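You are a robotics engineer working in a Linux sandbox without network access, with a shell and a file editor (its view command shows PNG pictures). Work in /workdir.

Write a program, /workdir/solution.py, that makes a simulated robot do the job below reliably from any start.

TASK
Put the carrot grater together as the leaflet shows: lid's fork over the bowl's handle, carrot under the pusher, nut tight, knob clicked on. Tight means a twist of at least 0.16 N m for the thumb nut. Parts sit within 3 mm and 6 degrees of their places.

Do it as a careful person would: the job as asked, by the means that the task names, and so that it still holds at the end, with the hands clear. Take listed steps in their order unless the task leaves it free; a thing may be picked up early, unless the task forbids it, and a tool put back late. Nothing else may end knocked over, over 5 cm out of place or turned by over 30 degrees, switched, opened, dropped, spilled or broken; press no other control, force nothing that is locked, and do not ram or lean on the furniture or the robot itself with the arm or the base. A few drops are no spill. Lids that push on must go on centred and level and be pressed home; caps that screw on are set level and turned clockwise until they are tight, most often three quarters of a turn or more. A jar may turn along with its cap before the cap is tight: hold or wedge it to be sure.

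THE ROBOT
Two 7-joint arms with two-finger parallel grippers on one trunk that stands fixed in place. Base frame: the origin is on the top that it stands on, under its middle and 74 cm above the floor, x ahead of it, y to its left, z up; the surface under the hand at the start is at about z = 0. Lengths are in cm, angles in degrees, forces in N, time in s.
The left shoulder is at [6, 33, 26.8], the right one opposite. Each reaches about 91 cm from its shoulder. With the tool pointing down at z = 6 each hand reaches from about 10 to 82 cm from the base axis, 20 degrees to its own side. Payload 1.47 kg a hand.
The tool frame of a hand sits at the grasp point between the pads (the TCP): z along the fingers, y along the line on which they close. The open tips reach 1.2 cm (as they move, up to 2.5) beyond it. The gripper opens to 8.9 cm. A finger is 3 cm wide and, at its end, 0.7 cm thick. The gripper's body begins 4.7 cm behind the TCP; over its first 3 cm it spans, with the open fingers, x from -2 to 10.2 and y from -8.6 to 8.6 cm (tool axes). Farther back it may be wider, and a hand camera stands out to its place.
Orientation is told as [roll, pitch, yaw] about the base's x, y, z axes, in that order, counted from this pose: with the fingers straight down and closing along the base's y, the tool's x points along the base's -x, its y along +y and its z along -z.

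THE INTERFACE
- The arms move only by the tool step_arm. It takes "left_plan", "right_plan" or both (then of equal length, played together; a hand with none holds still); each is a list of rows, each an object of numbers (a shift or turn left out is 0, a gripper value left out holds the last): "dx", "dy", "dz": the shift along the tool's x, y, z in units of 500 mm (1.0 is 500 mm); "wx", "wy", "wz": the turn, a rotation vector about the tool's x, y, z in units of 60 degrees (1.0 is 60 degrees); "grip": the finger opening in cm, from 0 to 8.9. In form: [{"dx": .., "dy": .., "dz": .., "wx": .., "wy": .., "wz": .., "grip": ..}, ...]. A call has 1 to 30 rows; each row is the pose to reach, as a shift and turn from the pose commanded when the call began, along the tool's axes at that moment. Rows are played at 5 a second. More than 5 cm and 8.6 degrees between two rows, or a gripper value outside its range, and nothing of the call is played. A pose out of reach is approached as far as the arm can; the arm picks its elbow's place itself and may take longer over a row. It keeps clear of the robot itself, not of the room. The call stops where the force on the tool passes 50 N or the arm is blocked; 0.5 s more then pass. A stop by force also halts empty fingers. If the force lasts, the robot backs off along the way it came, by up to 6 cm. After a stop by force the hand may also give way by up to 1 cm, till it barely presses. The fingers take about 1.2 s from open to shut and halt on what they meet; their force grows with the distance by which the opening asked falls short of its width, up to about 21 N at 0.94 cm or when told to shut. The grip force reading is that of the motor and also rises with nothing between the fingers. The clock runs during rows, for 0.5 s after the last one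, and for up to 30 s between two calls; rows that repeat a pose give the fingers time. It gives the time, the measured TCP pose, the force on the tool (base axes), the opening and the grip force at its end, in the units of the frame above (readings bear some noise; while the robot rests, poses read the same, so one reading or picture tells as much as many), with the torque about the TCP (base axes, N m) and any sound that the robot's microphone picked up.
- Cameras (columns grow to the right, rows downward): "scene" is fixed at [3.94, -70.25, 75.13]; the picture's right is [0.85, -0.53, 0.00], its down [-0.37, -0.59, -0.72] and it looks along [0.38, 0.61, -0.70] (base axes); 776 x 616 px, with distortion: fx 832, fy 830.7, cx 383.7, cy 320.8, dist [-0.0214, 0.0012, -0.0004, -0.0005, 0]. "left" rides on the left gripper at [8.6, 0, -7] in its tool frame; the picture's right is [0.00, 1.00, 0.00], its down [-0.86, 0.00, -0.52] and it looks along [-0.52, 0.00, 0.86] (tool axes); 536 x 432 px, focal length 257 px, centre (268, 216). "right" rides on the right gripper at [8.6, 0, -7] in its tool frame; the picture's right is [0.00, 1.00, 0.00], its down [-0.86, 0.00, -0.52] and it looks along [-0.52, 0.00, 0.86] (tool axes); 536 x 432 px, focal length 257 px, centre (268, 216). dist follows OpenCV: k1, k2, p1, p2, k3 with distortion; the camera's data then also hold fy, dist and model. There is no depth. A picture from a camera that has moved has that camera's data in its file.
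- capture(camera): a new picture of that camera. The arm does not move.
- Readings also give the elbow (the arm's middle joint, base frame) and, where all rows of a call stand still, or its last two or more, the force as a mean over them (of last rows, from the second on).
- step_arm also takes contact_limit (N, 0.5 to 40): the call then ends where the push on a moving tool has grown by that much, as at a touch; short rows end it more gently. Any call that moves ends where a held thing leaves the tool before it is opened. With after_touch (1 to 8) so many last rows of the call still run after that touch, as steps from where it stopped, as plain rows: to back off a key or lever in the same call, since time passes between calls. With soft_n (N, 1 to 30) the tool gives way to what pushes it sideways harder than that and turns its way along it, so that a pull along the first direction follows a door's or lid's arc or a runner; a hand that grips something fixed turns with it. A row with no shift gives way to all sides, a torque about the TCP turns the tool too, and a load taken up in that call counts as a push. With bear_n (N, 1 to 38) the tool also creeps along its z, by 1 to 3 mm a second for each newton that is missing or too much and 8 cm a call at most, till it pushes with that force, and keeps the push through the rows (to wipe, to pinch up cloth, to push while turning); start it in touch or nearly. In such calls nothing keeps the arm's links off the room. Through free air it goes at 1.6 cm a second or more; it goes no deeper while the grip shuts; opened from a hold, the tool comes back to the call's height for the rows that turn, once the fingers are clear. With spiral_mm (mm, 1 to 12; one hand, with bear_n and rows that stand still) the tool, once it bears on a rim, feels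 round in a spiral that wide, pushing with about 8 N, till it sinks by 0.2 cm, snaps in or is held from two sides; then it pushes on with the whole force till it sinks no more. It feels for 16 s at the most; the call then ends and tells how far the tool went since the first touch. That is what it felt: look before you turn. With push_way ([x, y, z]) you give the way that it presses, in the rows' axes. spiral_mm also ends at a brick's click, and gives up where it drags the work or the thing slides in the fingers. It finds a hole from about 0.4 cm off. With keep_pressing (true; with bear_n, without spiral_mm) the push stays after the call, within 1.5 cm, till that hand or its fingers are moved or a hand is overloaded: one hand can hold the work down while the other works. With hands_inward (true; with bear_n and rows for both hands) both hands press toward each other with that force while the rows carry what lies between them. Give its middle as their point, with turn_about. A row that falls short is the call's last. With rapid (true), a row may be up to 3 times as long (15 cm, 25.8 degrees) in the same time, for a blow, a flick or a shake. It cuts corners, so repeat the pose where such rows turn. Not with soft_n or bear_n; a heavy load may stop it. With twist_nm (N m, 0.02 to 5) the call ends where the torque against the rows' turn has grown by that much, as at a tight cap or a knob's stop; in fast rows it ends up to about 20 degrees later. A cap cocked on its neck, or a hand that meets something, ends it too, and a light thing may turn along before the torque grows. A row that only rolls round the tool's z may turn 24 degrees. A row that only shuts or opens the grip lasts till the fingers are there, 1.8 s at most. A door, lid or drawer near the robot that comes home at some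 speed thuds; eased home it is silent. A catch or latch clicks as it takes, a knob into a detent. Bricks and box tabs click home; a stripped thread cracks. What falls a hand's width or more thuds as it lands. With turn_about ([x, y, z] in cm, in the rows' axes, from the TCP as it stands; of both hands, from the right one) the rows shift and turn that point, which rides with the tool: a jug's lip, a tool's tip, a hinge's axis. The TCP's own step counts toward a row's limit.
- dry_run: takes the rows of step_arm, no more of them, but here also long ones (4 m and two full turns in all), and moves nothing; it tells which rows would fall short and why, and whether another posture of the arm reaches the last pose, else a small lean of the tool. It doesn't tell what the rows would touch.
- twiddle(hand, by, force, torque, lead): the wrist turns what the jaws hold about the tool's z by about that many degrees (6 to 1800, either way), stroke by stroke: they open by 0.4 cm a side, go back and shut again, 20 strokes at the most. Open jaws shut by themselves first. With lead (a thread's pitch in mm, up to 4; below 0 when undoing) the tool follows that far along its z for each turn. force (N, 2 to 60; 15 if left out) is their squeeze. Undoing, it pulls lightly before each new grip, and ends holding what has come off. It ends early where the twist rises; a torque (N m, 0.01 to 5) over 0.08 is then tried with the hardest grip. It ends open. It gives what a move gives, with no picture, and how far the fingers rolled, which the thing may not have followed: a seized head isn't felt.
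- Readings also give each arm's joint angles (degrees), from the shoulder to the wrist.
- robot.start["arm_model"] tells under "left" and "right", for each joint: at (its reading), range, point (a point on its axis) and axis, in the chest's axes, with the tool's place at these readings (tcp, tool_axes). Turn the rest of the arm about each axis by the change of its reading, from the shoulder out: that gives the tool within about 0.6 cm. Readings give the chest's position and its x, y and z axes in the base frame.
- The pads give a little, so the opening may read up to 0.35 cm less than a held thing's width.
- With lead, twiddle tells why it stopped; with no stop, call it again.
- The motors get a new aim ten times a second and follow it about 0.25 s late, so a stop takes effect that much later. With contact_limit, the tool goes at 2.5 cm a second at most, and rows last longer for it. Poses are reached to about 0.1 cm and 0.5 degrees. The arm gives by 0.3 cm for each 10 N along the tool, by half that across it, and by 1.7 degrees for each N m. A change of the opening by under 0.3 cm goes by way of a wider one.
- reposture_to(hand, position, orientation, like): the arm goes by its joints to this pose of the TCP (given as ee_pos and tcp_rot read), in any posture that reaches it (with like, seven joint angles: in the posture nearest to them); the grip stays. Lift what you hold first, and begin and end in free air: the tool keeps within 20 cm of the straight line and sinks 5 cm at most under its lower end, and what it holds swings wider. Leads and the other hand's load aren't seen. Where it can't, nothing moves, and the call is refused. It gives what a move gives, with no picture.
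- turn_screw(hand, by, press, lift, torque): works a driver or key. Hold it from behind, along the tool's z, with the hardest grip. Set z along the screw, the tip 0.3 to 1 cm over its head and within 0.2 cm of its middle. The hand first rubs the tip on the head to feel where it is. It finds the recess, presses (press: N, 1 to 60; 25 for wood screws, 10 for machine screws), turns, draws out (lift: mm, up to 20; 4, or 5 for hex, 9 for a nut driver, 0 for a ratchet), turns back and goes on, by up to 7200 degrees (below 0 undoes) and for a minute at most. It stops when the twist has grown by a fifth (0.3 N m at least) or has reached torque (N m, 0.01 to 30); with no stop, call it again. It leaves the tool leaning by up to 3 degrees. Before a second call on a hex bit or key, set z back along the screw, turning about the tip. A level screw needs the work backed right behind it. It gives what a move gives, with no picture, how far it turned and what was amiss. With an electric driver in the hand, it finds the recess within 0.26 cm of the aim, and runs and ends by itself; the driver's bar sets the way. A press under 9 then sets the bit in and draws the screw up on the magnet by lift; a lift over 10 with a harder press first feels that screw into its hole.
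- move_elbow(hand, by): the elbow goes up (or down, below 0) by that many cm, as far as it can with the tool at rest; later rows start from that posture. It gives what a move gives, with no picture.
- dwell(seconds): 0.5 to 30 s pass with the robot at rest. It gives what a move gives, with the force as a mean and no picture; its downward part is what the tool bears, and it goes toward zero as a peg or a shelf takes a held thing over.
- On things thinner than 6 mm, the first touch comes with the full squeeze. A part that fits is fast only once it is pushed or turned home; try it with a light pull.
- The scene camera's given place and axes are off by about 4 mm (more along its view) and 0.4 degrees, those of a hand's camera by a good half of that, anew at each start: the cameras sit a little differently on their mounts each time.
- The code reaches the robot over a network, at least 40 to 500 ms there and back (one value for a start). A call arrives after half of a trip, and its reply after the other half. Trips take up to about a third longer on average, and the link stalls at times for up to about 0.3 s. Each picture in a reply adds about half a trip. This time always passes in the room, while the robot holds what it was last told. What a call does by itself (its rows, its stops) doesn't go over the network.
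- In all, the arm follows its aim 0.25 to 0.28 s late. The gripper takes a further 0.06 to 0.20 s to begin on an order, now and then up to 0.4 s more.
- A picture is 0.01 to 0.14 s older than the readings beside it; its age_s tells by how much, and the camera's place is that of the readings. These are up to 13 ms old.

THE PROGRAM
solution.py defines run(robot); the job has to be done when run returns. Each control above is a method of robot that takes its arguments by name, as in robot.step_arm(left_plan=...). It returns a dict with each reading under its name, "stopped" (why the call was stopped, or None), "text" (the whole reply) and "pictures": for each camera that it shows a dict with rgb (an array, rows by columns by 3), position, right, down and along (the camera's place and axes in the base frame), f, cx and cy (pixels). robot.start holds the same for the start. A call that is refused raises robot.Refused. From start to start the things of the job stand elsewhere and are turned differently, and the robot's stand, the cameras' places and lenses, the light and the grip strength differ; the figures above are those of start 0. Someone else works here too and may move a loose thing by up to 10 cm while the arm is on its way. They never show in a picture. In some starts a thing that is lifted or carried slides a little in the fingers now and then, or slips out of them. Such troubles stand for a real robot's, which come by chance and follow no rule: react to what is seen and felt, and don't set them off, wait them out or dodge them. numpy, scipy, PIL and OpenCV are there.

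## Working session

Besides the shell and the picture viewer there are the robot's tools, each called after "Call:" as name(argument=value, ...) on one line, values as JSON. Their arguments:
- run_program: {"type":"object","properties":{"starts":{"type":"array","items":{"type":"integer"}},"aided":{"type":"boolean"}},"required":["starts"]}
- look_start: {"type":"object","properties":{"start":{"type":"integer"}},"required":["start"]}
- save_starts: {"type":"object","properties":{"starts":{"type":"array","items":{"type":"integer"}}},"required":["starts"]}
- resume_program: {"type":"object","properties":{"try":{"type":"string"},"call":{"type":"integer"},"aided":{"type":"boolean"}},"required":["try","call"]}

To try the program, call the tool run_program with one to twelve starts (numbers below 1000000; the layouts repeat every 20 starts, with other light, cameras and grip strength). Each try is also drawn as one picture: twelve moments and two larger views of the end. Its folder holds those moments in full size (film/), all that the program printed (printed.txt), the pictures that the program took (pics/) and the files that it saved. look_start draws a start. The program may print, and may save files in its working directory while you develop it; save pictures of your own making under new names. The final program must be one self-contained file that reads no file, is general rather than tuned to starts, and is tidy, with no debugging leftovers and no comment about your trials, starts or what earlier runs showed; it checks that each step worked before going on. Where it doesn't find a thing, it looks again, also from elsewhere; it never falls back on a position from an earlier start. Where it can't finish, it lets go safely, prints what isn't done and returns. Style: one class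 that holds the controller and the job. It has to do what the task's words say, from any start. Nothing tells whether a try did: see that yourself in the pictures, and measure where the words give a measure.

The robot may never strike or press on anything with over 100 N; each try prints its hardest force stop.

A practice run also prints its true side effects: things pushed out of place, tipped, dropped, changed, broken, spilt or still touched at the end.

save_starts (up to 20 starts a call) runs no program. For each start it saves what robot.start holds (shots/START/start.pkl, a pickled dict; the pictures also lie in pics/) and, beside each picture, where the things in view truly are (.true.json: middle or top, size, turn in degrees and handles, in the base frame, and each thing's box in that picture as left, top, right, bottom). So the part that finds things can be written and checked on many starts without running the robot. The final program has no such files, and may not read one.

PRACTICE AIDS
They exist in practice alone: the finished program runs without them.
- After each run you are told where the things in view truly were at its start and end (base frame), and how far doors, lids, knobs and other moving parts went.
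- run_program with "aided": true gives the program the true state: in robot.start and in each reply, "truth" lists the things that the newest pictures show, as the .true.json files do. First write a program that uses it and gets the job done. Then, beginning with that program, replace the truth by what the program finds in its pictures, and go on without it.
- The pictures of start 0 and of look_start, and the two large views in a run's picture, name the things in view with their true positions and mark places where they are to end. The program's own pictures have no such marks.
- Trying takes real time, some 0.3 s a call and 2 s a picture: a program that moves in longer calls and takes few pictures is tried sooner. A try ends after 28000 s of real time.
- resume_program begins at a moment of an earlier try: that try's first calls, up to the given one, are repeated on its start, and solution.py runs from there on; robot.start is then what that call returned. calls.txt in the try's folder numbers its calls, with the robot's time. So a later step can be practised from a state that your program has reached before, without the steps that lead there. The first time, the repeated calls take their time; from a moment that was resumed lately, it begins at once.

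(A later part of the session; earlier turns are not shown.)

```bash
cd /workdir; for s in 81 83 98; do echo == $s; W=150 dev/lg 038_start$s "TEST DROP nut" "> insert" 400 | grep -v "travel\|ease\|refit\|> pick\|> install\|search\|locate" | head -22; done; echo; W=150 dev/lg 038_start91 "TEST DROP" "XXX" 400 | grep -v "travel\|ease\|refit\|> pick\|> install\|search" | grep "True\|plan\|PRINT\|TRUE\|sc0.[6-9]" | grep -v "= False" | head; W=150 dev/lg 038_start85 "TEST DROP spindle" "> install disc" 400 | grep -v "travel\|ease\|refit\|> pick\|> install\|search" | head -24
```

```text
== 81
 835.9 PRINT TEST DROP nut from [28.79 -9.61 14.63] y110.9 l0.3
 840.7 set_grip right 0 = None 0.0 F 19.1
 850.2 PRINT Trouble: the nut slipped out of the fingers.
 863.9 #78 right [41.82 2.11 23.66] h-22 t-15 TRUE [30.5, -8.8, 1.7] y-89.0 t0
 868.6 #79 right [41.13 5.4 23.69] h48 t-15 TRUE [30.5, -8.8, 1.7] y-89.0 t0
 873.4 #80 right [37.76 5.82 23.62] h117 t-15 TRUE [30.5, -8.8, 1.7] y-89.0 t0
 873.4 settle <3> = fit([30.42 -8.82 1.03] y-91.3 l0.0 s0.67 e201 sc1.07) 
 873.4 settle <3> = fit([30.48 -8.76 2.57] y33.8 l178.6 s0.68 e174 sc1.08) 
 873.4 settle <3> = fit([30.42 -8.82 1.03] y-1.9 l0.0 s0.67 e201 sc1.06) 
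 873.4 PRINT Trouble: no grasp takes the nut to its place.
 911.7 #81 right [33.17 -9.96 23.68] h-25 t-15 TRUE [30.5, -8.8, 1.7] y-89.0 t0
 916.5 #82 right [32.61 -6.74 23.62] h45 t-15 TRUE [30.5, -8.8, 1.7] y-89.0 t0
 921.3 #83 right [29.19 -6.1 23.67] h115 t-15 TRUE [30.5, -8.8, 1.7] y-89.0 t0
 921.3 settle <3> = fit([30.75 -8.16 2.28] y-116.2 l90.0 s0.45 e251 sc0.90) 
 921.3 settle <3> = fit([30.44 -8.81 1.02] y132.2 l0.0 s0.76 e218 sc1.20) 
 921.3 settle <3> = fit([30.43 -8.81 1.02] y-0.2 l0.0 s0.78 e217 sc1.22) 
 921.3 plan nut = plan(right [30.43 -8.81 3.75] h120 t0 -> [39.17 3.14 19.35] h45 t-0 spare 2.0 cost 0.8) 
 945.2 #84 right [30.44 -8.69 8.55] h120 t0 TRUE [30.5, -8.8, 1.7] y-89.0 t0
 945.2 settle <1> = fit([30.39 -8.83 1. ] y0.6 l0.0 s0.75 e149 sc1.12) 
 945.2 plan nut = plan(right [30.39 -8.83 3.73] h106 t-0 -> [39.17 3.14 19.35] h45 t0 spare 2.0 cost 0.2) 
 955.3 #85 right [30.39 -8.8 3.76] h106 t0 TRUE [30.5, -8.8, 1.7] y-89.0 t0
 957.6 set_grip right 0 = None 2.53 F 26.2
== 83
 923.9 PRINT TEST DROP nut from [32.58 -7.95 18.58] y43.7 l0.3
 928.2 set_grip right 0 = None 0.0 F 15.8
 934.1 PRINT Trouble: the nut slipped out of the fingers.
 940.8 #88 right [41.7 -3.12 23.65] h-26 t-15 TRUE [12.1, -21.0, 0.7] y139.0 t0
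 945.1 #89 right [41.2 0.3 23.63] h43 t-15 TRUE [12.1, -21.0, 0.7] y139.0 t0
 949.4 #90 right [37.91 0.96 23.6 ] h113 t-15 TRUE [12.1, -21.0, 0.7] y139.0 t0
 949.4 settle <3> = fit([ 12.06 -20.97 -0. ] y-90.7 l0.0 s0.57 e200 sc0.95) 
 949.4 settle <3> = fit([ 12.04 -20.99 -0. ] y179.7 l0.0 s0.57 e193 sc0.96) 
 949.4 settle <3> = fit([ 12.05 -21.01 1.43] y40.1 l172.2 s0.61 e182 sc1.01) 
 949.4 PRINT Trouble: no grasp takes the nut to its place.
 985.2 #91 right [38.52 -6.26 26.59] h20 t-31 TRUE [12.1, -21.0, 0.7] y139.0 t0
 985.2 settle <1> = fit([42.41 1.88 11.96] y137.3 l71.0 s0.23 e108 sc0.31) 
 985.2 settle <1> = fit([42.73 1.4 9.19] y130.0 l90.0 s0.21 e96 sc0.35) 
 985.2 settle <1> = fit([41.79 2.48 9.2 ] y-54.4 l90.0 s0.20 e103 sc0.34) 
 992.0 #92 right [23.23 -6.93 26.09] h30 t-10 TRUE [12.1, -21.0, 0.7] y139.0 t0
 992.0 settle <1> = fit([ 12.9 -21. 1.26] y163.6 l90.0 s0.53 e68 sc0.90) 
 992.0 settle <1> = fit([ 12.59 -19.83 2.01] y-76.2 l90.0 s0.57 e70 sc0.94) 
 992.0 settle <1> = fit([ 12.05 -21.08 -0.01] y5.5 l0.0 s0.75 e69 sc1.12) 
 992.0 plan nut = plan(right [ 12.36 -20.7 3.14] h50 t30 -> [38.65 -1.47 19.79] h150 t30 spare 2.2 cost 1.1) 
1005.1 #93 right [ 12.45 -20.64 8.08] h50 t30 TRUE [12.1, -21.0, 0.7] y139.0 t0
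1005.1 settle <1> = fit([ 12.03 -20.94 -0.02] y3.6 l0.0 s0.68 e181 sc1.04) 
1005.1 plan nut = plan(right [ 12.35 -20.57 3.13] h49 t30 -> [38.65 -1.47 19.79] h150 t30 spare 2.2 cost 0.3) 
== 98
 711.6 PRINT TEST DROP nut from [ 13. -17.72 5.94] y25.7 l0.1
 715.8 set_grip right 0 = None 0.0 F 22.2
 725.1 PRINT Trouble: the nut slipped out of the fingers.
 737.8 #75 right [37.32 -2.96 23.77] h-22 t-15 TRUE [11.7, -17.1, 0.7] y70.0 t0
 742.1 #76 right [36.52 0.44 23.7 ] h48 t-15 TRUE [11.7, -17.1, 0.7] y70.0 t0
 746.3 #77 right [33.2 0.85 23.7 ] h118 t-15 TRUE [11.7, -17.1, 0.7] y70.0 t0
 746.3 settle <3> = fit([ 12.43 -16.11 1.24] y-114.3 l90.0 s0.34 e158 sc0.68) 
 746.3 settle <3> = fit([ 11.73 -17.19 -0.02] y160.0 l0.0 s0.48 e175 sc0.84) 
 746.3 settle <3> = fit([ 11.72 -17.19 -0.02] y19.4 l0.0 s0.47 e174 sc0.84) 
 746.3 plan nut = plan(right [ 12.13 -16.91 3.13] h34 t30 -> [38.7 3.18 19.75] h165 t30 spare 2.2 cost 1.2) 
 785.9 #78 right [ 12.01 -16.81 8.26] h34 t30 TRUE [6.1, -14.2, 0.7] y69.0 t0
 785.9 settle <1> = fit([ 11.48 -17.16 -0.02] y40.0 l0.0 s0.01 e190 sc0.01) 
 785.9 PRINT Trouble: the nut is not where it was.
 794.5 #79 right [ 14.86 -17.29 23.54] h0 t-15 TRUE [4.6, -13.4, 0.7] y67.0 t0
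 799.8 #80 right [ 12.71 -14.45 23.56] h70 t-15 TRUE [4.6, -13.4, 0.7] y67.0 t0
 805.5 #81 right [ 9.46 -15.34 23.71] h140 t-15 TRUE [4.6, -13.4, 0.7] y67.0 t0
 805.5 settle <3> = fit([ 4.59 -13.41 -0.02] y155.8 l0.0 s0.51 e203 sc0.91) 
 805.5 settle <3> = fit([ 4.59 -13.42 -0.01] y65.1 l0.0 s0.52 e207 sc0.92) 
 805.5 settle <3> = fit([ 4.59 -13.42 -0.01] y20.2 l0.0 s0.51 e203 sc0.91) 
 805.5 plan nut = plan(right [ 4.76 -13.21 3.02] h-130 t-15 -> [38.99 2.86 19.63] h45 t-15 spare 2.0 cost 2.1) 
 843.0 #82 right [ 4.62 -13.01 7.97] h-130 t-15 TRUE [4.6, -13.4, 0.7] y67.0 t0
 843.0 settle <1> = fit([ 4.66 -13.35 -0.02] y65.8 l0.0 s0.58 e135 sc0.93) 

 235.4 PRINT TEST DROP spindle from [50.94 33.35 21.42] y94.4 l93.7
 248.4 PRINT Trouble: the spindle slipped out of the fingers.
 254.5 #25 left [61.03 22.21 23.68] h-78 t-15 TRUE [38.0, 62.3, -70.8] y17.0 t73
 258.7 #26 left [63.27 24.88 23.57] h-8 t-15 TRUE [38.0, 62.3, -70.8] y17.0 t73
 264.7 #27 left [61.81 27.89 23.66] h62 t-15 TRUE [38.0, 62.3, -70.8] y17.0 t73
 307.2 #28 right [38.6 -6.27 26.52] h20 t-31 TRUE [38.0, 62.3, -70.8] y17.0 t73
 315.4 #29 right [23.22 -7.05 26.34] h30 t-10 TRUE [38.0, 62.3, -70.8] y17.0 t73
 323.5 #30 right [ 41.29 -34.98 26.56] h0 t-31 TRUE [38.0, 62.3, -70.8] y17.0 t73
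 330.8 #31 right [ 29.79 -45.59 24.58] h-20 t0 TRUE [38.0, 62.3, -70.8] y17.0 t73
 342.2 #32 left [44.39 34.98 26.5 ] h0 t-31 TRUE [38.0, 62.3, -70.8] y17.0 t73
 165.2 PRINT TEST DROP spindle from [42.38 -9.6 9.13] y43.2 l0.3
 169.1 set_grip left 0 = None 1.18 F 28.3
 172.6 > insert 
 172.6 #20 left [ 39.1 -16.74 18.48] h-60 t-15 TRUE [39.3, -17.1, 12.7] y24.0 t0
 172.6 held fit([-2.96 -0.03 12.33] y-95.0 l163.3 s0.52 e274) moved [-0.12 -0.01 0.71 -1.4 -1.47 4.96]
 179.6 play left <29> = False c2.5 at [ 38.92 -16.41 15.27] h-60 t-17 off [-0.09 0.04 -1.05] F [0.9, -0.7, 1.7] g 1.18 touch H [ 0.08 -0.08 0.8 ]
 182.1 #21 left [ 38.95 -16.36 15.72] h-60 t-17 TRUE [39.2, -16.8, 10.0] y23.0 t1
 182.1 held fit([-2.99 -0.04 12.37] y-94.6 l163.0 s0.56 e301) moved [-0.03 -0.01 0.03 0.09 -0.36 -0.17]
 185.2 play left <11> = False c2.5 at [ 38.88 -16.32 15.27] h-60 t-17 off [-0.09 0.01 -1.01] F [1.0, -1.3, 0.8] g 1.18 touch H [ 0.13 -0.09 0.77]
 187.9 #22 left [ 38.89 -16.31 15.66] h-60 t-17 TRUE [39.1, -16.8, 9.9] y23.0 t2
 187.9 held fit([-2.95 -0.04 12.39] y-94.3 l163.2 s0.57 e302) moved [ 0.04 -0. 0.03 0.06 0.19 -0.12]
 190.8 play left <10> = False c2.5 at [ 38.75 -16.29 15.49] h-60 t-17 off [ 0.01 0.05 -1.21] F [1.5, -0.7, -0.2] g 1.18 touch H [-0.01 0.07 0.96]
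 193.3 #23 left [ 38.74 -16.24 16.1 ] h-60 t-17 TRUE [39.0, -16.7, 10.3] y22.0 t1
 193.3 held fit([-3.02 -0.08 12.38] y-93.1 l162.9 s0.57 e304) moved [-0.07 -0.04 -0.01 0.17 -0.32 0.05]
 196.4 play left <11> = False c2.5 at [ 38.67 -16.16 15.41] h-58 t-17 off [ 0.03 -0.05 -1.12] F [2.4, -2.1, -1.0] g 1.18 touch H [0.01 0.06 0.87]
 199.1 #24 left [ 38.66 -16.13 16.06] h-58 t-17 TRUE [38.9, -16.6, 10.3] y24.0 t2
 199.1 held fit([-2.94 -0.08 12.42] y-93.2 l163.3 s0.57 e307) moved [ 0.08 0. 0.03 -0.03 0.41 0.07]
 202.4 play left <11> = False c2.5 at [ 38.88 -16.32 15.28] h-60 t-17 off [-0.01 -0.07 -0.98] F [-0.5, -0.6, 0.6] g 1.18 touch H [ 0.19 -0.09 0.73]
 205.0 #25 left [ 38.85 -16.3 15.65] h-60 t-17 TRUE [39.1, -16.7, 9.9] y22.0 t1
 205.0 held fit([-3.38 -0.04 13.05] y-94.2 l163.7 s0.64 e290) moved [-0.44 0.04 0.64 -0.15 0.46 -0.04]
 209.7 play left <10> = False c2.5 at [ 38.92 -16.53 15.28] h-61 t-16 off [ 0.07 -0.01 -0.24] F [-1.0, -0.1, 0.0] g 1.18 touch H [ 0.01 -0.05 -0.01]
 216.1 #26 left [ 38.96 -16.78 23.04] h-60 t0 TRUE [39.1, -16.9, 9.5] y20.0 t0
 220.4 #27 left [ 39.01 -16.79 22.93] h14 t-0 TRUE [39.1, -16.9, 9.5] y20.0 t0
 224.7 #28 left [ 38.97 -16.81 22.95] h90 t0 TRUE [39.1, -16.9, 9.5] y20.0 t0
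```

```bash
cd /workdir && ls && ls dev src && wc src/* && cat src/a_geometry.py src/b_models.py
```

```text
__pycache__
dev
pics
runs
shots
solution.py
src
start0
dev:
M0.pkl
all.py
base.py
build.py
e1.py
e10.py
e2.py
e3.py
e4.py
e5.py
e6.py
e7.py
e8.py
e9.py
fall.py
g1.py
g2.py
g3.py
h2.py
h3.py
held.py
k1.py
kin.py
layouts.py
lg
lib.py
mkresume.py
models.py
mont.py
ortho.py
over0.png
over1.png
overview.py
slide.py
sub.py
t1.png
t2.png
t_drop.py
t_log.py
t_state.py
t_survey.py
t_w.py
v1.py
v2.py
v3.py
v4.py
v5.py
v6.py
v7.py
zoom.py

src:
a_geometry.py
b_models.py
c_vision.py
d_planning.py
e_grasps.py
f_job.py
  234  1240  9428 src/a_geometry.py
  150  1105  8232 src/b_models.py
  359  2609 19516 src/c_vision.py
  132   944  6662 src/d_planning.py
   92   663  5184 src/e_grasps.py
  704  3889 36020 src/f_job.py
 1671 10450 85042 total
"""Assembles the carrot grater with two arms and their hand cameras.

Every part has a small solid model. The models are fitted to the edges in the pictures, keep the
hands clear of things, and give the grasps. Lengths are in cm, angles in degrees, forces in N.
"""
from contextlib import suppress
from functools import cache, partial
from heapq import merge
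from itertools import chain, islice, product, takewhile, tee
from types import SimpleNamespace as Record

import cv2
import numpy as np
from scipy.spatial.transform import Rotation

NOTHING, WHITE, STEEL, BLACK, ORANGE, GREEN, CLEAR, FINGER, GROUND = range(9)
UP = np.array([0., 0., 1.])


# ---------------------------------------------------------------- poses (4 x 4 matrices)

def pose(place=(0, 0, 0), turn=(0, 0, 0)):
    """The pose at `place`, turned by the rotation vector `turn`."""
    result = np.eye(4)
    result[:3, :3] = Rotation.from_rotvec(turn, degrees=True).as_matrix()
    result[:3, 3] = place
    return result


def spin(angle):
    return pose(turn=(0, 0, angle))


def inverse(frame):
    return np.linalg.inv(frame)


def apply(frame, points):
    return np.asarray(points) @ frame[:3, :3].T + frame[:3, 3]


def nudged(frame, shift=(0, 0, 0), turn=(0, 0, 0)):
    """The pose shifted, and turned about its own origin, along the outer axes."""
    result = pose(turn=turn) @ frame
    result[:3, 3] = frame[:3, 3] + shift
    return result


def change(start, end):
    """The shift and turn (six numbers) that nudge `start` to `end`."""
    turn = Rotation.from_matrix(end[:3, :3] @ start[:3, :3].T).as_rotvec(degrees=True)
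    return np.r_[end[:3, 3] - start[:3, 3], turn]


def length(vector):
    return np.linalg.norm(vector, axis=-1)


def apart(start, end):
    """The distance between two poses; ten degrees count as a centimetre."""
    return length(change(start, end) * (1, 1, 1, .1, .1, .1))


def wrapped(angle, period=360):
    return (angle + period / 2) % period - period / 2


def bearing(vector):
    return np.degrees(np.arctan2(vector[..., 1], vector[..., 0]))


def lean(frame):
    """The angle between the z axis of a pose and the vertical."""
    return np.degrees(np.arccos(np.clip(frame[2, 2], -1, 1)))


def lying(frame):
    return 45 < lean(frame) < 135


def yaw(frame):
    """How far a pose is turned about the vertical."""
    return np.degrees(np.arctan2(frame[..., 1, 0] - frame[..., 0, 1], frame[..., 0, 0] + frame[..., 1, 1]))


def upright(frame):
    return pose(frame[:3, 3], (0, 0, yaw(frame)))


def raised(frame, height):
    return pose(height * UP) @ frame


def about(point, turn):
    """The motion that turns things about a point."""
    return pose(point, turn) @ pose(np.negative(point))


def attitude(heading, tilt=0):
    """A hand that points down, its camera toward `heading`, leaning to that side by `tilt`."""
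    return spin(heading) @ pose(turn=(0, tilt, 0)) @ pose(turn=(180, 0, 0))


# ---------------------------------------------------------------- solids
# A solid lists its edges as samples (point, step along the edge, the normals of both faces).
# `hit` tells how far rays go till they meet it, `distance` how far points are from it.

def edge_line(start, end, normal, other):
    count = int(np.clip(length(end - start) / .2, 2, 40))
    step = (end - start) / count
    return [(start + step * (i + .5), step, normal, other) for i in range(count)]


def outside(*gaps):
    """The signed distance to a body, from the gaps to it along axes at right angles."""
    gaps = np.stack(gaps, axis=-1)
    return length(np.maximum(gaps, 0)) + np.minimum(gaps.max(axis=-1), 0)


def lathe(colour, profile, x=0.):
    """A solid of revolution about the upright through (x, 0); (r, z) runs anticlockwise."""
    first = np.array(profile, float)
    run = np.roll(first, -1, axis=0) - first
    normals = run[:, ::-1] * (1, -1) / length(run)[:, None]
    centre = np.array([x, 0, 0])
    rise = np.where(run[:, 1] == 0, 1e-3 * run[:, 0], run[:, 1])
    slope = run[:, 0] / rise
    (inner, low), (outer, high) = first.min(axis=0), first.max(axis=0)

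    def swept(pair, angle):
        return np.array([pair[0] * np.cos(angle), pair[0] * np.sin(angle), pair[1]])

    edges = []
    for i, corner in enumerate(first):
        count = int(np.clip(corner[0] * 30, 20, 110)) if corner[0] else 0
        for angle in np.linspace(0, 2 * np.pi, count, endpoint=False):
            step = swept((2 * np.pi * corner[0] / count, 0), angle + np.pi / 2)
            edges.append((centre + swept(corner, angle), step,
                          swept(normals[i - 1], angle), swept(normals[i], angle)))

    def contour(eye):
        eye, lines = eye - centre, []
        for corner, side, normal in zip(first, run, normals):
            if normal[0] > .3:
                cosine = (normal @ corner - normal[1] * eye[2]) / (normal[0] * length(eye[:2]) + 1e-9)
                for sign in (-1, 1) if abs(cosine) < .97 else ():
                    angle = np.arctan2(eye[1], eye[0]) + sign * np.arccos(cosine)
                    lines += edge_line(centre + swept(corner, angle), centre + swept(corner + side, angle),
                                       swept(normal, angle - .1), swept(normal, angle + .1))
        return lines

    def hit(eye, rays):
        eye = eye - centre
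        radius, widening = first[:, 0] + slope * (eye[2] - first[:, 1]), slope * rays[:, 2:]
        a = (rays[:, :2] ** 2).sum(axis=1)[:, None] - widening ** 2
        b = (rays[:, :2] @ eye[:2])[:, None] - radius * widening
        root = np.sqrt(b ** 2 - a * (eye[:2] @ eye[:2] - radius ** 2))
        reach = np.stack([(root - b) / a, (-root - b) / a])
        share = (eye[2] + reach * rays[:, 2:] - first[:, 1]) / rise
        return np.where((reach > 0) & (share >= 0) & (share <= 1), reach, np.inf).min(axis=(0, 2))

    def distance(points):
        radius, z = np.hypot(points[..., 0] - x, points[..., 1]), points[..., 2]
        return outside(np.maximum(radius - outer, inner - radius if inner else -np.inf),
                       np.maximum(low - z, z - high))

    return Record(colour=colour, edges=edges, contour=contour, hit=hit, distance=distance)


def rod(colour, radius, low, high, bore=0., x=0.):
    return lathe(colour, [(bore, low), (radius, low), (radius, high), (bore, high)], x)


def prism(colour, corners, low, high):
    """An upright prism on anticlockwise corners."""
    first = np.array(corners, float)
    run = np.roll(first, -1, axis=0) - first
    normals = np.c_[run[:, 1], -run[:, 0], np.zeros(len(run))] / length(run)[:, None]
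    edges = []
    for i, (corner, side) in enumerate(zip(first, run)):
        edges += edge_line(np.r_[corner, high], np.r_[corner + side, high], normals[i], UP)
        if high > low:
            edges += edge_line(np.r_[corner, low], np.r_[corner + side, low], normals[i], -UP)
            edges += edge_line(np.r_[corner, low], np.r_[corner, high], normals[i - 1], normals[i])

    def hit(eye, rays):
        start, facing = first - eye[:2], rays[:, :2] @ normals[:, :2].T
        reach = (start * normals[:, :2]).sum(axis=1) / facing
        share = (rays[:, :2] @ run.T * reach - (start * run).sum(axis=1)) / (run ** 2).sum(axis=1)
        crossed = (share >= 0) & (share < 1)
        z = eye[2] + reach * rays[:, 2:]
        nearest = np.where(crossed & (reach > 0) & (z >= low) & (z <= high), reach, np.inf).min(axis=1)
        face = (np.clip(eye[2], low, high) - eye[2]) / rays[:, 2]
        on_face = (face > 0) & ((crossed & (reach > face[:, None])).sum(axis=1) % 2 == 1)
        return np.where(on_face, np.minimum(face, nearest), nearest)

    def distance(points):
        beyond = points[:, :2] @ normals[:, :2].T - (first * normals[:, :2]).sum(axis=1)
        return outside(beyond.max(axis=1), np.maximum(low - points[:, 2], points[:, 2] - high))

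    return Record(colour=colour, edges=edges, contour=lambda eye: [], hit=hit, distance=distance)


def block(colour, xs, ys, zs):
    return prism(colour, [(xs[0], ys[0]), (xs[1], ys[0]), (xs[1], ys[1]), (xs[0], ys[1])], *zs)


def square(colour, half, low, high):
    return block(colour, (-half, half), (-half, half), (low, high))


def shape(*solids, marks=()):
    """A rigid thing. `marks` are seen by their edges but hide nothing (holes, clear plastic)."""
    drawn = solids + tuple(marks)
    edges = np.array([edge for solid in drawn for edge in solid.edges])
    colours = np.concatenate([[solid.colour] * len(solid.edges) for solid in drawn])
    middle = (edges[:, 0].min(axis=0) + edges[:, 0].max(axis=0)) / 2
    return Record(solids=solids, drawn=drawn, edges=edges, colours=colours, middle=middle,
                  radius=length(edges[:, 0] - middle).max())


def cast(scene, eye, rays):
    """How far each ray goes in a scene of (shape, pose) pairs, and the colour that it meets."""
    depth, colour = np.full(len(rays), np.inf), np.full(len(rays), NOTHING)
    for form, place in scene:
        origin, local = apply(inverse(place), eye), rays @ place[:3, :3]
        near = np.flatnonzero(length(np.cross(local, form.middle - origin)) < form.radius + .1)
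        for solid in form.solids if len(near) else ():
            with np.errstate(all='ignore'):
                reach = solid.hit(origin, local[near])
            first = reach < depth[near]
            depth[near[first]], colour[near[first]] = reach[first], solid.colour
    return depth, colour


# ---------------------------------------------------------------- the grater
# A part's z axis runs up from its foot. The bowl's handle, the lid's fork and the crank's arm
# point along x. `seat` is the part's place in the frame of the bowl.

def part(form, sign, period, leans=(0,), pinches=(), seat=(0, 0, 0), key=None, catches=()):
    """A part, and how it is found, held and put in.

    sign: a round patch (colour, place, radius) that gives it away in a picture.
    period: it looks the same every so many degrees; 0 if it is round.
    leans: the angles at which it can rest.
    pinches: where it can be held. It is put in by the first.
    key: the part and the period that it has to be lined up with.
    catches: the heights over the seat where it can catch, and the part that it must meet there.
    """
    return Record(form=form, sign=sign, period=period, leans=leans, pinches=pinches, seat=pose(seat), key=key,
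                  catches=catches)


def waist(width, low, high, tips, x=0.):
    """An upright cylinder for the pads, which may end at one of the heights `tips`."""
    return Record(width=width, low=low, high=high, tips=tips, x=x)


LOBES = [radius * spin(45 * i + angle)[:2, 0]
         for i in range(8) for radius, angle in ((1.28, -7), (1.28, 7), (1.15, 22.5))]
CHUTE_X, PIN_X = -4.615, 5.84

PARTS = {
    'bowl': part(
        shape(rod(WHITE, 8.013, .56, 6.53, 7.634), rod(WHITE, 7.68, .56, 1.03), rod(STEEL, .472, 1.03, 3.94),
              block(GREEN, (8, 10.79), (-.844, .844), (5.065, 6.43))),
        sign=(STEEL, (0, 0, 5.5), 7.5), period=360),
    'spindle': part(
        shape(rod(WHITE, 1.12, 0, 3.75), rod(WHITE, 1.8, 3.75, 3.97), square(WHITE, .58, 3.97, 5.2),
              rod(WHITE, .57, 5.2, 12.83), square(STEEL, .398, 12.83, 14.05), rod(STEEL, .255, 14.05, 15.38)),
        sign=(WHITE, (0, 0, 3.3), 1.5), period=90, leans=(0, 97.7),
        pinches=(waist(1.16, 5.6, 12.8, (9.2, 7.5)), waist(2.24, 0, 3.75, (.3, -.7))),
        seat=(0, 0, .8), catches=((3.21, 'bowl'),)),
    'disc': part(
        shape(rod(STEEL, 6.97, 0, .31), rod(ORANGE, 1.495, .31, 1.52), marks=[square(ORANGE, .624, 1.52, 1.52)]),
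        sign=(ORANGE, (0, 0, .9), 1.5), period=90, pinches=(waist(3, .31, 1.52, (.5,)),),
        seat=(0, 0, 4.8), key=('spindle', 90),
        catches=((11.38, 'spindle'), (10.05, 'spindle'), (8.83, 'spindle'), (1.5, 'spindle'))),
    'lid': part(
        shape(rod(GREEN, 1.95, 1.61, 5.45, 1.62, CHUTE_X), rod(GREEN, 1.195, 1.61, 2.82, .665),
              block(GREEN, (8.14, 9.63), (-1.485, 1.485), (1.29, 1.62)),
              block(GREEN, (8.45, 9.63), (1.1, 1.485), (.07, 1.29)),
              block(GREEN, (8.45, 9.63), (-1.485, -1.1), (.07, 1.29)), rod(CLEAR, 8.23, 1.2, 1.61)),
        sign=(GREEN, (CHUTE_X, 0, 3.5), 1.9), period=360, pinches=(waist(3.74, 1.61, 5.45, (1.95,), CHUTE_X),),
        seat=(0, 0, 5.4), key=('bowl', 360),
        catches=((10.8, 'spindle'), (9.58, 'spindle'), (8.25, 'spindle'), (7.03, 'spindle'), (1.1, 'bowl'))),
    'carrot': part(
        shape(lathe(ORANGE, [(0, 0), (1.24, 0), (1.4, 3.8), (0, 3.8)])),
        sign=(ORANGE, (0, 0, 1.9), 1.4), period=0, leans=(0, 87.6, 180),
        pinches=(waist(2.78, 0, 3.8, (2.2, 1.5)), waist(2.7, 0, 3.8, (1,))),
        seat=(CHUTE_X, 0, 5.11), catches=((5.74, 'lid'),)),
    'pusher': part(
        shape(rod(WHITE, 1.5, .12, 3.18), lathe(WHITE, [(0, 3.18), (1.9, 3.18), (1.85, 4.35), (0, 4.35)])),
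        sign=(WHITE, (0, 0, 2.5), 1.7), period=0, leans=(0, 82.8, 180),
        pinches=(waist(3.8, 3.18, 4.35, (2.6, 2.2)), waist(3, .12, 3.18, (.6,))),
        seat=(CHUTE_X, 0, 8.91), catches=((1.82, 'lid'),)),
    'crank': part(
        shape(rod(ORANGE, 1.185, 0, 1.49), block(ORANGE, (.9, 6.66), (-.67, .67), (.16, 1.085)),
              rod(STEEL, .335, 1.085, 2.57, x=PIN_X), marks=[square(ORANGE, .427, 1.49, 1.49)]),
        sign=(ORANGE, (0, 0, .8), 1.2), period=360,
        pinches=(waist(2.38, 0, 1.49, (.25,)), waist(.67, 1.085, 2.57, (1.3,), PIN_X)),
        seat=(0, 0, 13.6), key=('spindle', 90), catches=((2.58, 'spindle'), (1.25, 'spindle'))),
    'nut': part(
        shape(prism(BLACK, LOBES, 0, 1.4), marks=[rod(BLACK, .32, 1.39, 1.4)]),
        sign=(BLACK, (0, 0, .7), 1.2), period=45, leans=(0, 90), pinches=(waist(2.48, 0, 1.4, (.25, -.5)),),
        seat=(0, 0, 15.6), catches=((.58, 'spindle'),)),
    'knob': part(
        shape(lathe(GREEN, [(.46, 0), (1.075, 0), (1.075, 1.8), (1.18, 2.48), (.84, 3.04), (0, 3.04), (0, 1.5),
                            (.46, 1.5)])),
        sign=(GREEN, (0, 0, 1.7), 1.15), period=0, leans=(0, 87.5, 180),
        pinches=(waist(2.34, 1.2, 2.7, (.8, .4)), waist(2.15, 0, 1.8, (.6,))),
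        seat=(PIN_X, 0, 14.7), catches=((1.47, 'crank'),)),
}

# How far built-in parts can shift and turn between two looks.
PLAY = {'bowl': (.05, .05, .003, .001, .001, .3), 'spindle': (.01, .01, .003, .7, .7, 5),
        'lid': (.05, .05, .05, .2, .2, .5), 'crank': (.03, .03, .03, 1, 1, 3)}


# ---------------------------------------------------------------- the robot and the room

BASES = {'left': np.array([6., 33, 0]), 'right': np.array([6., -33, 0])}
CAMERA = pose((8.6, 0, -7)) @ pose(turn=(0, -31.15, 0)) @ spin(90)
WIDE = 8.9


def fingertip(opening):
    """How far the fingers reach beyond the TCP."""
    return np.sqrt(5.5 ** 2 - (opening / 2 - .8) ** 2) - 3


def fingers(opening):
    """The fingers as the hand's camera sees them."""
    end, blocks = fingertip(opening), []
    for side in (-1, 1):
        for wide, thick, ahead, behind in ((1.55, .8, .05, 3.9), (1.4, 1.5, -.9, 9), (1.4, 4.5, -4.8, 9)):
            ys = sorted((side * opening / 2, side * (opening / 2 + thick)))
            blocks.append(block(FINGER, (-wide, wide), ys, (end - behind, end + ahead)))
    return shape(*blocks)


def beads(start, end, radius):
    """Balls (x, y, z, radius) along a line."""
    count = int(np.ceil(length(np.subtract(end, start)) / radius / 1.2)) + 1
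    return np.c_[np.linspace(start, end, count), np.full(count, radius)]


def hand_balls(opening, slack=0.):
    """Balls that fill the hand and the wrist, in the frame of the tool. They swell by `slack` for each cm."""
    end, half = fingertip(opening), opening / 2
    finger = [beads((x, half + .35, end - .35), (x, half + .35, end - 1.2), .35) for x in np.linspace(-1.2, 1.2, 5)]
    finger += [beads((x, half + .7, end - 1.7), (x, half + .7, end - 5), .7) for x in (-.85, 0, .85)]
    finger += [beads((0, half + 1.4, end - 5), (0, half + 4, end - 8), 1.4),
               beads((0, half + 4, end - 8), (0, 4, -7.5), 1.5),
               beads((.6, 3, -7.3), (.3, 2.5, -11), 3), beads((0, 1.7, -12), (0, 1.3, -16), 4.2)]
    finger = np.concatenate(finger)
    balls = np.concatenate([
        finger, finger * (1, -1, 1, 1), beads((.6, 0, -7.3), (.3, 0, -11), 3),
        beads((-4.2, 0, -10), (-4.2, 0, -11), 2.8), beads((9.3, 0, -8.6), (9.3, 0, -8.6), 2.8),
        beads((8, 0, -9.7), (3.7, 0, -12.5), 1.6), beads((0, 0, -18), (0, 0, -27), 5.2)])
    balls[:, 3] += slack * np.minimum(end - balls[:, 2], 12)
    return balls


def load_balls(form, place):
    """Balls that fill a part down to its foot."""
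    points = form.edges[:, 0]
    points = np.concatenate([points] + [points * (share, share, 0) for share in np.linspace(.1, 1, 8)])
    points = np.unique(np.round(points), axis=0)
    return np.c_[apply(place, points), np.full(len(points), .5)]


POST = shape(rod(NOTHING, 6, 0, 100))
ARM_FOOT = shape(rod(NOTHING, 6.4, 0, 1.5), rod(NOTHING, 5, 1.5, 16), rod(NOTHING, 7, 16, 30))
FIXTURES = [(POST, pose())] + [(ARM_FOOT, pose(base)) for base in BASES.values()]

# These share the bowl's axes. The board's frame lies under the bowl, the leaflet's on its lower edge.
TOP = shape(block(GROUND, (-59, 59), (-45, 35), (-4, -1)))
BOARD = shape(block(GROUND, (-31, 31), (-18, 14), (-1, 0)))
PEG = shape(block(GROUND, (-27, -26), (8.5, 9.5), (0, 2.8)))
WALL = shape(block(NOTHING, (-90, 90), (35, 40), (-1, 120)), block(NOTHING, (-90, 90), (7, 35), (64, 120)))
LEAFLET = shape(block(WHITE, (-21, 21), (0, 30), (0, 0)))
LEAFLET_BULK = shape(block(NOTHING, (-21, 21), (0, 30), (-12, -.05)))
LEAFLET_PLACE = pose((0, 15.9, -.4), (60, 0, 0))
```

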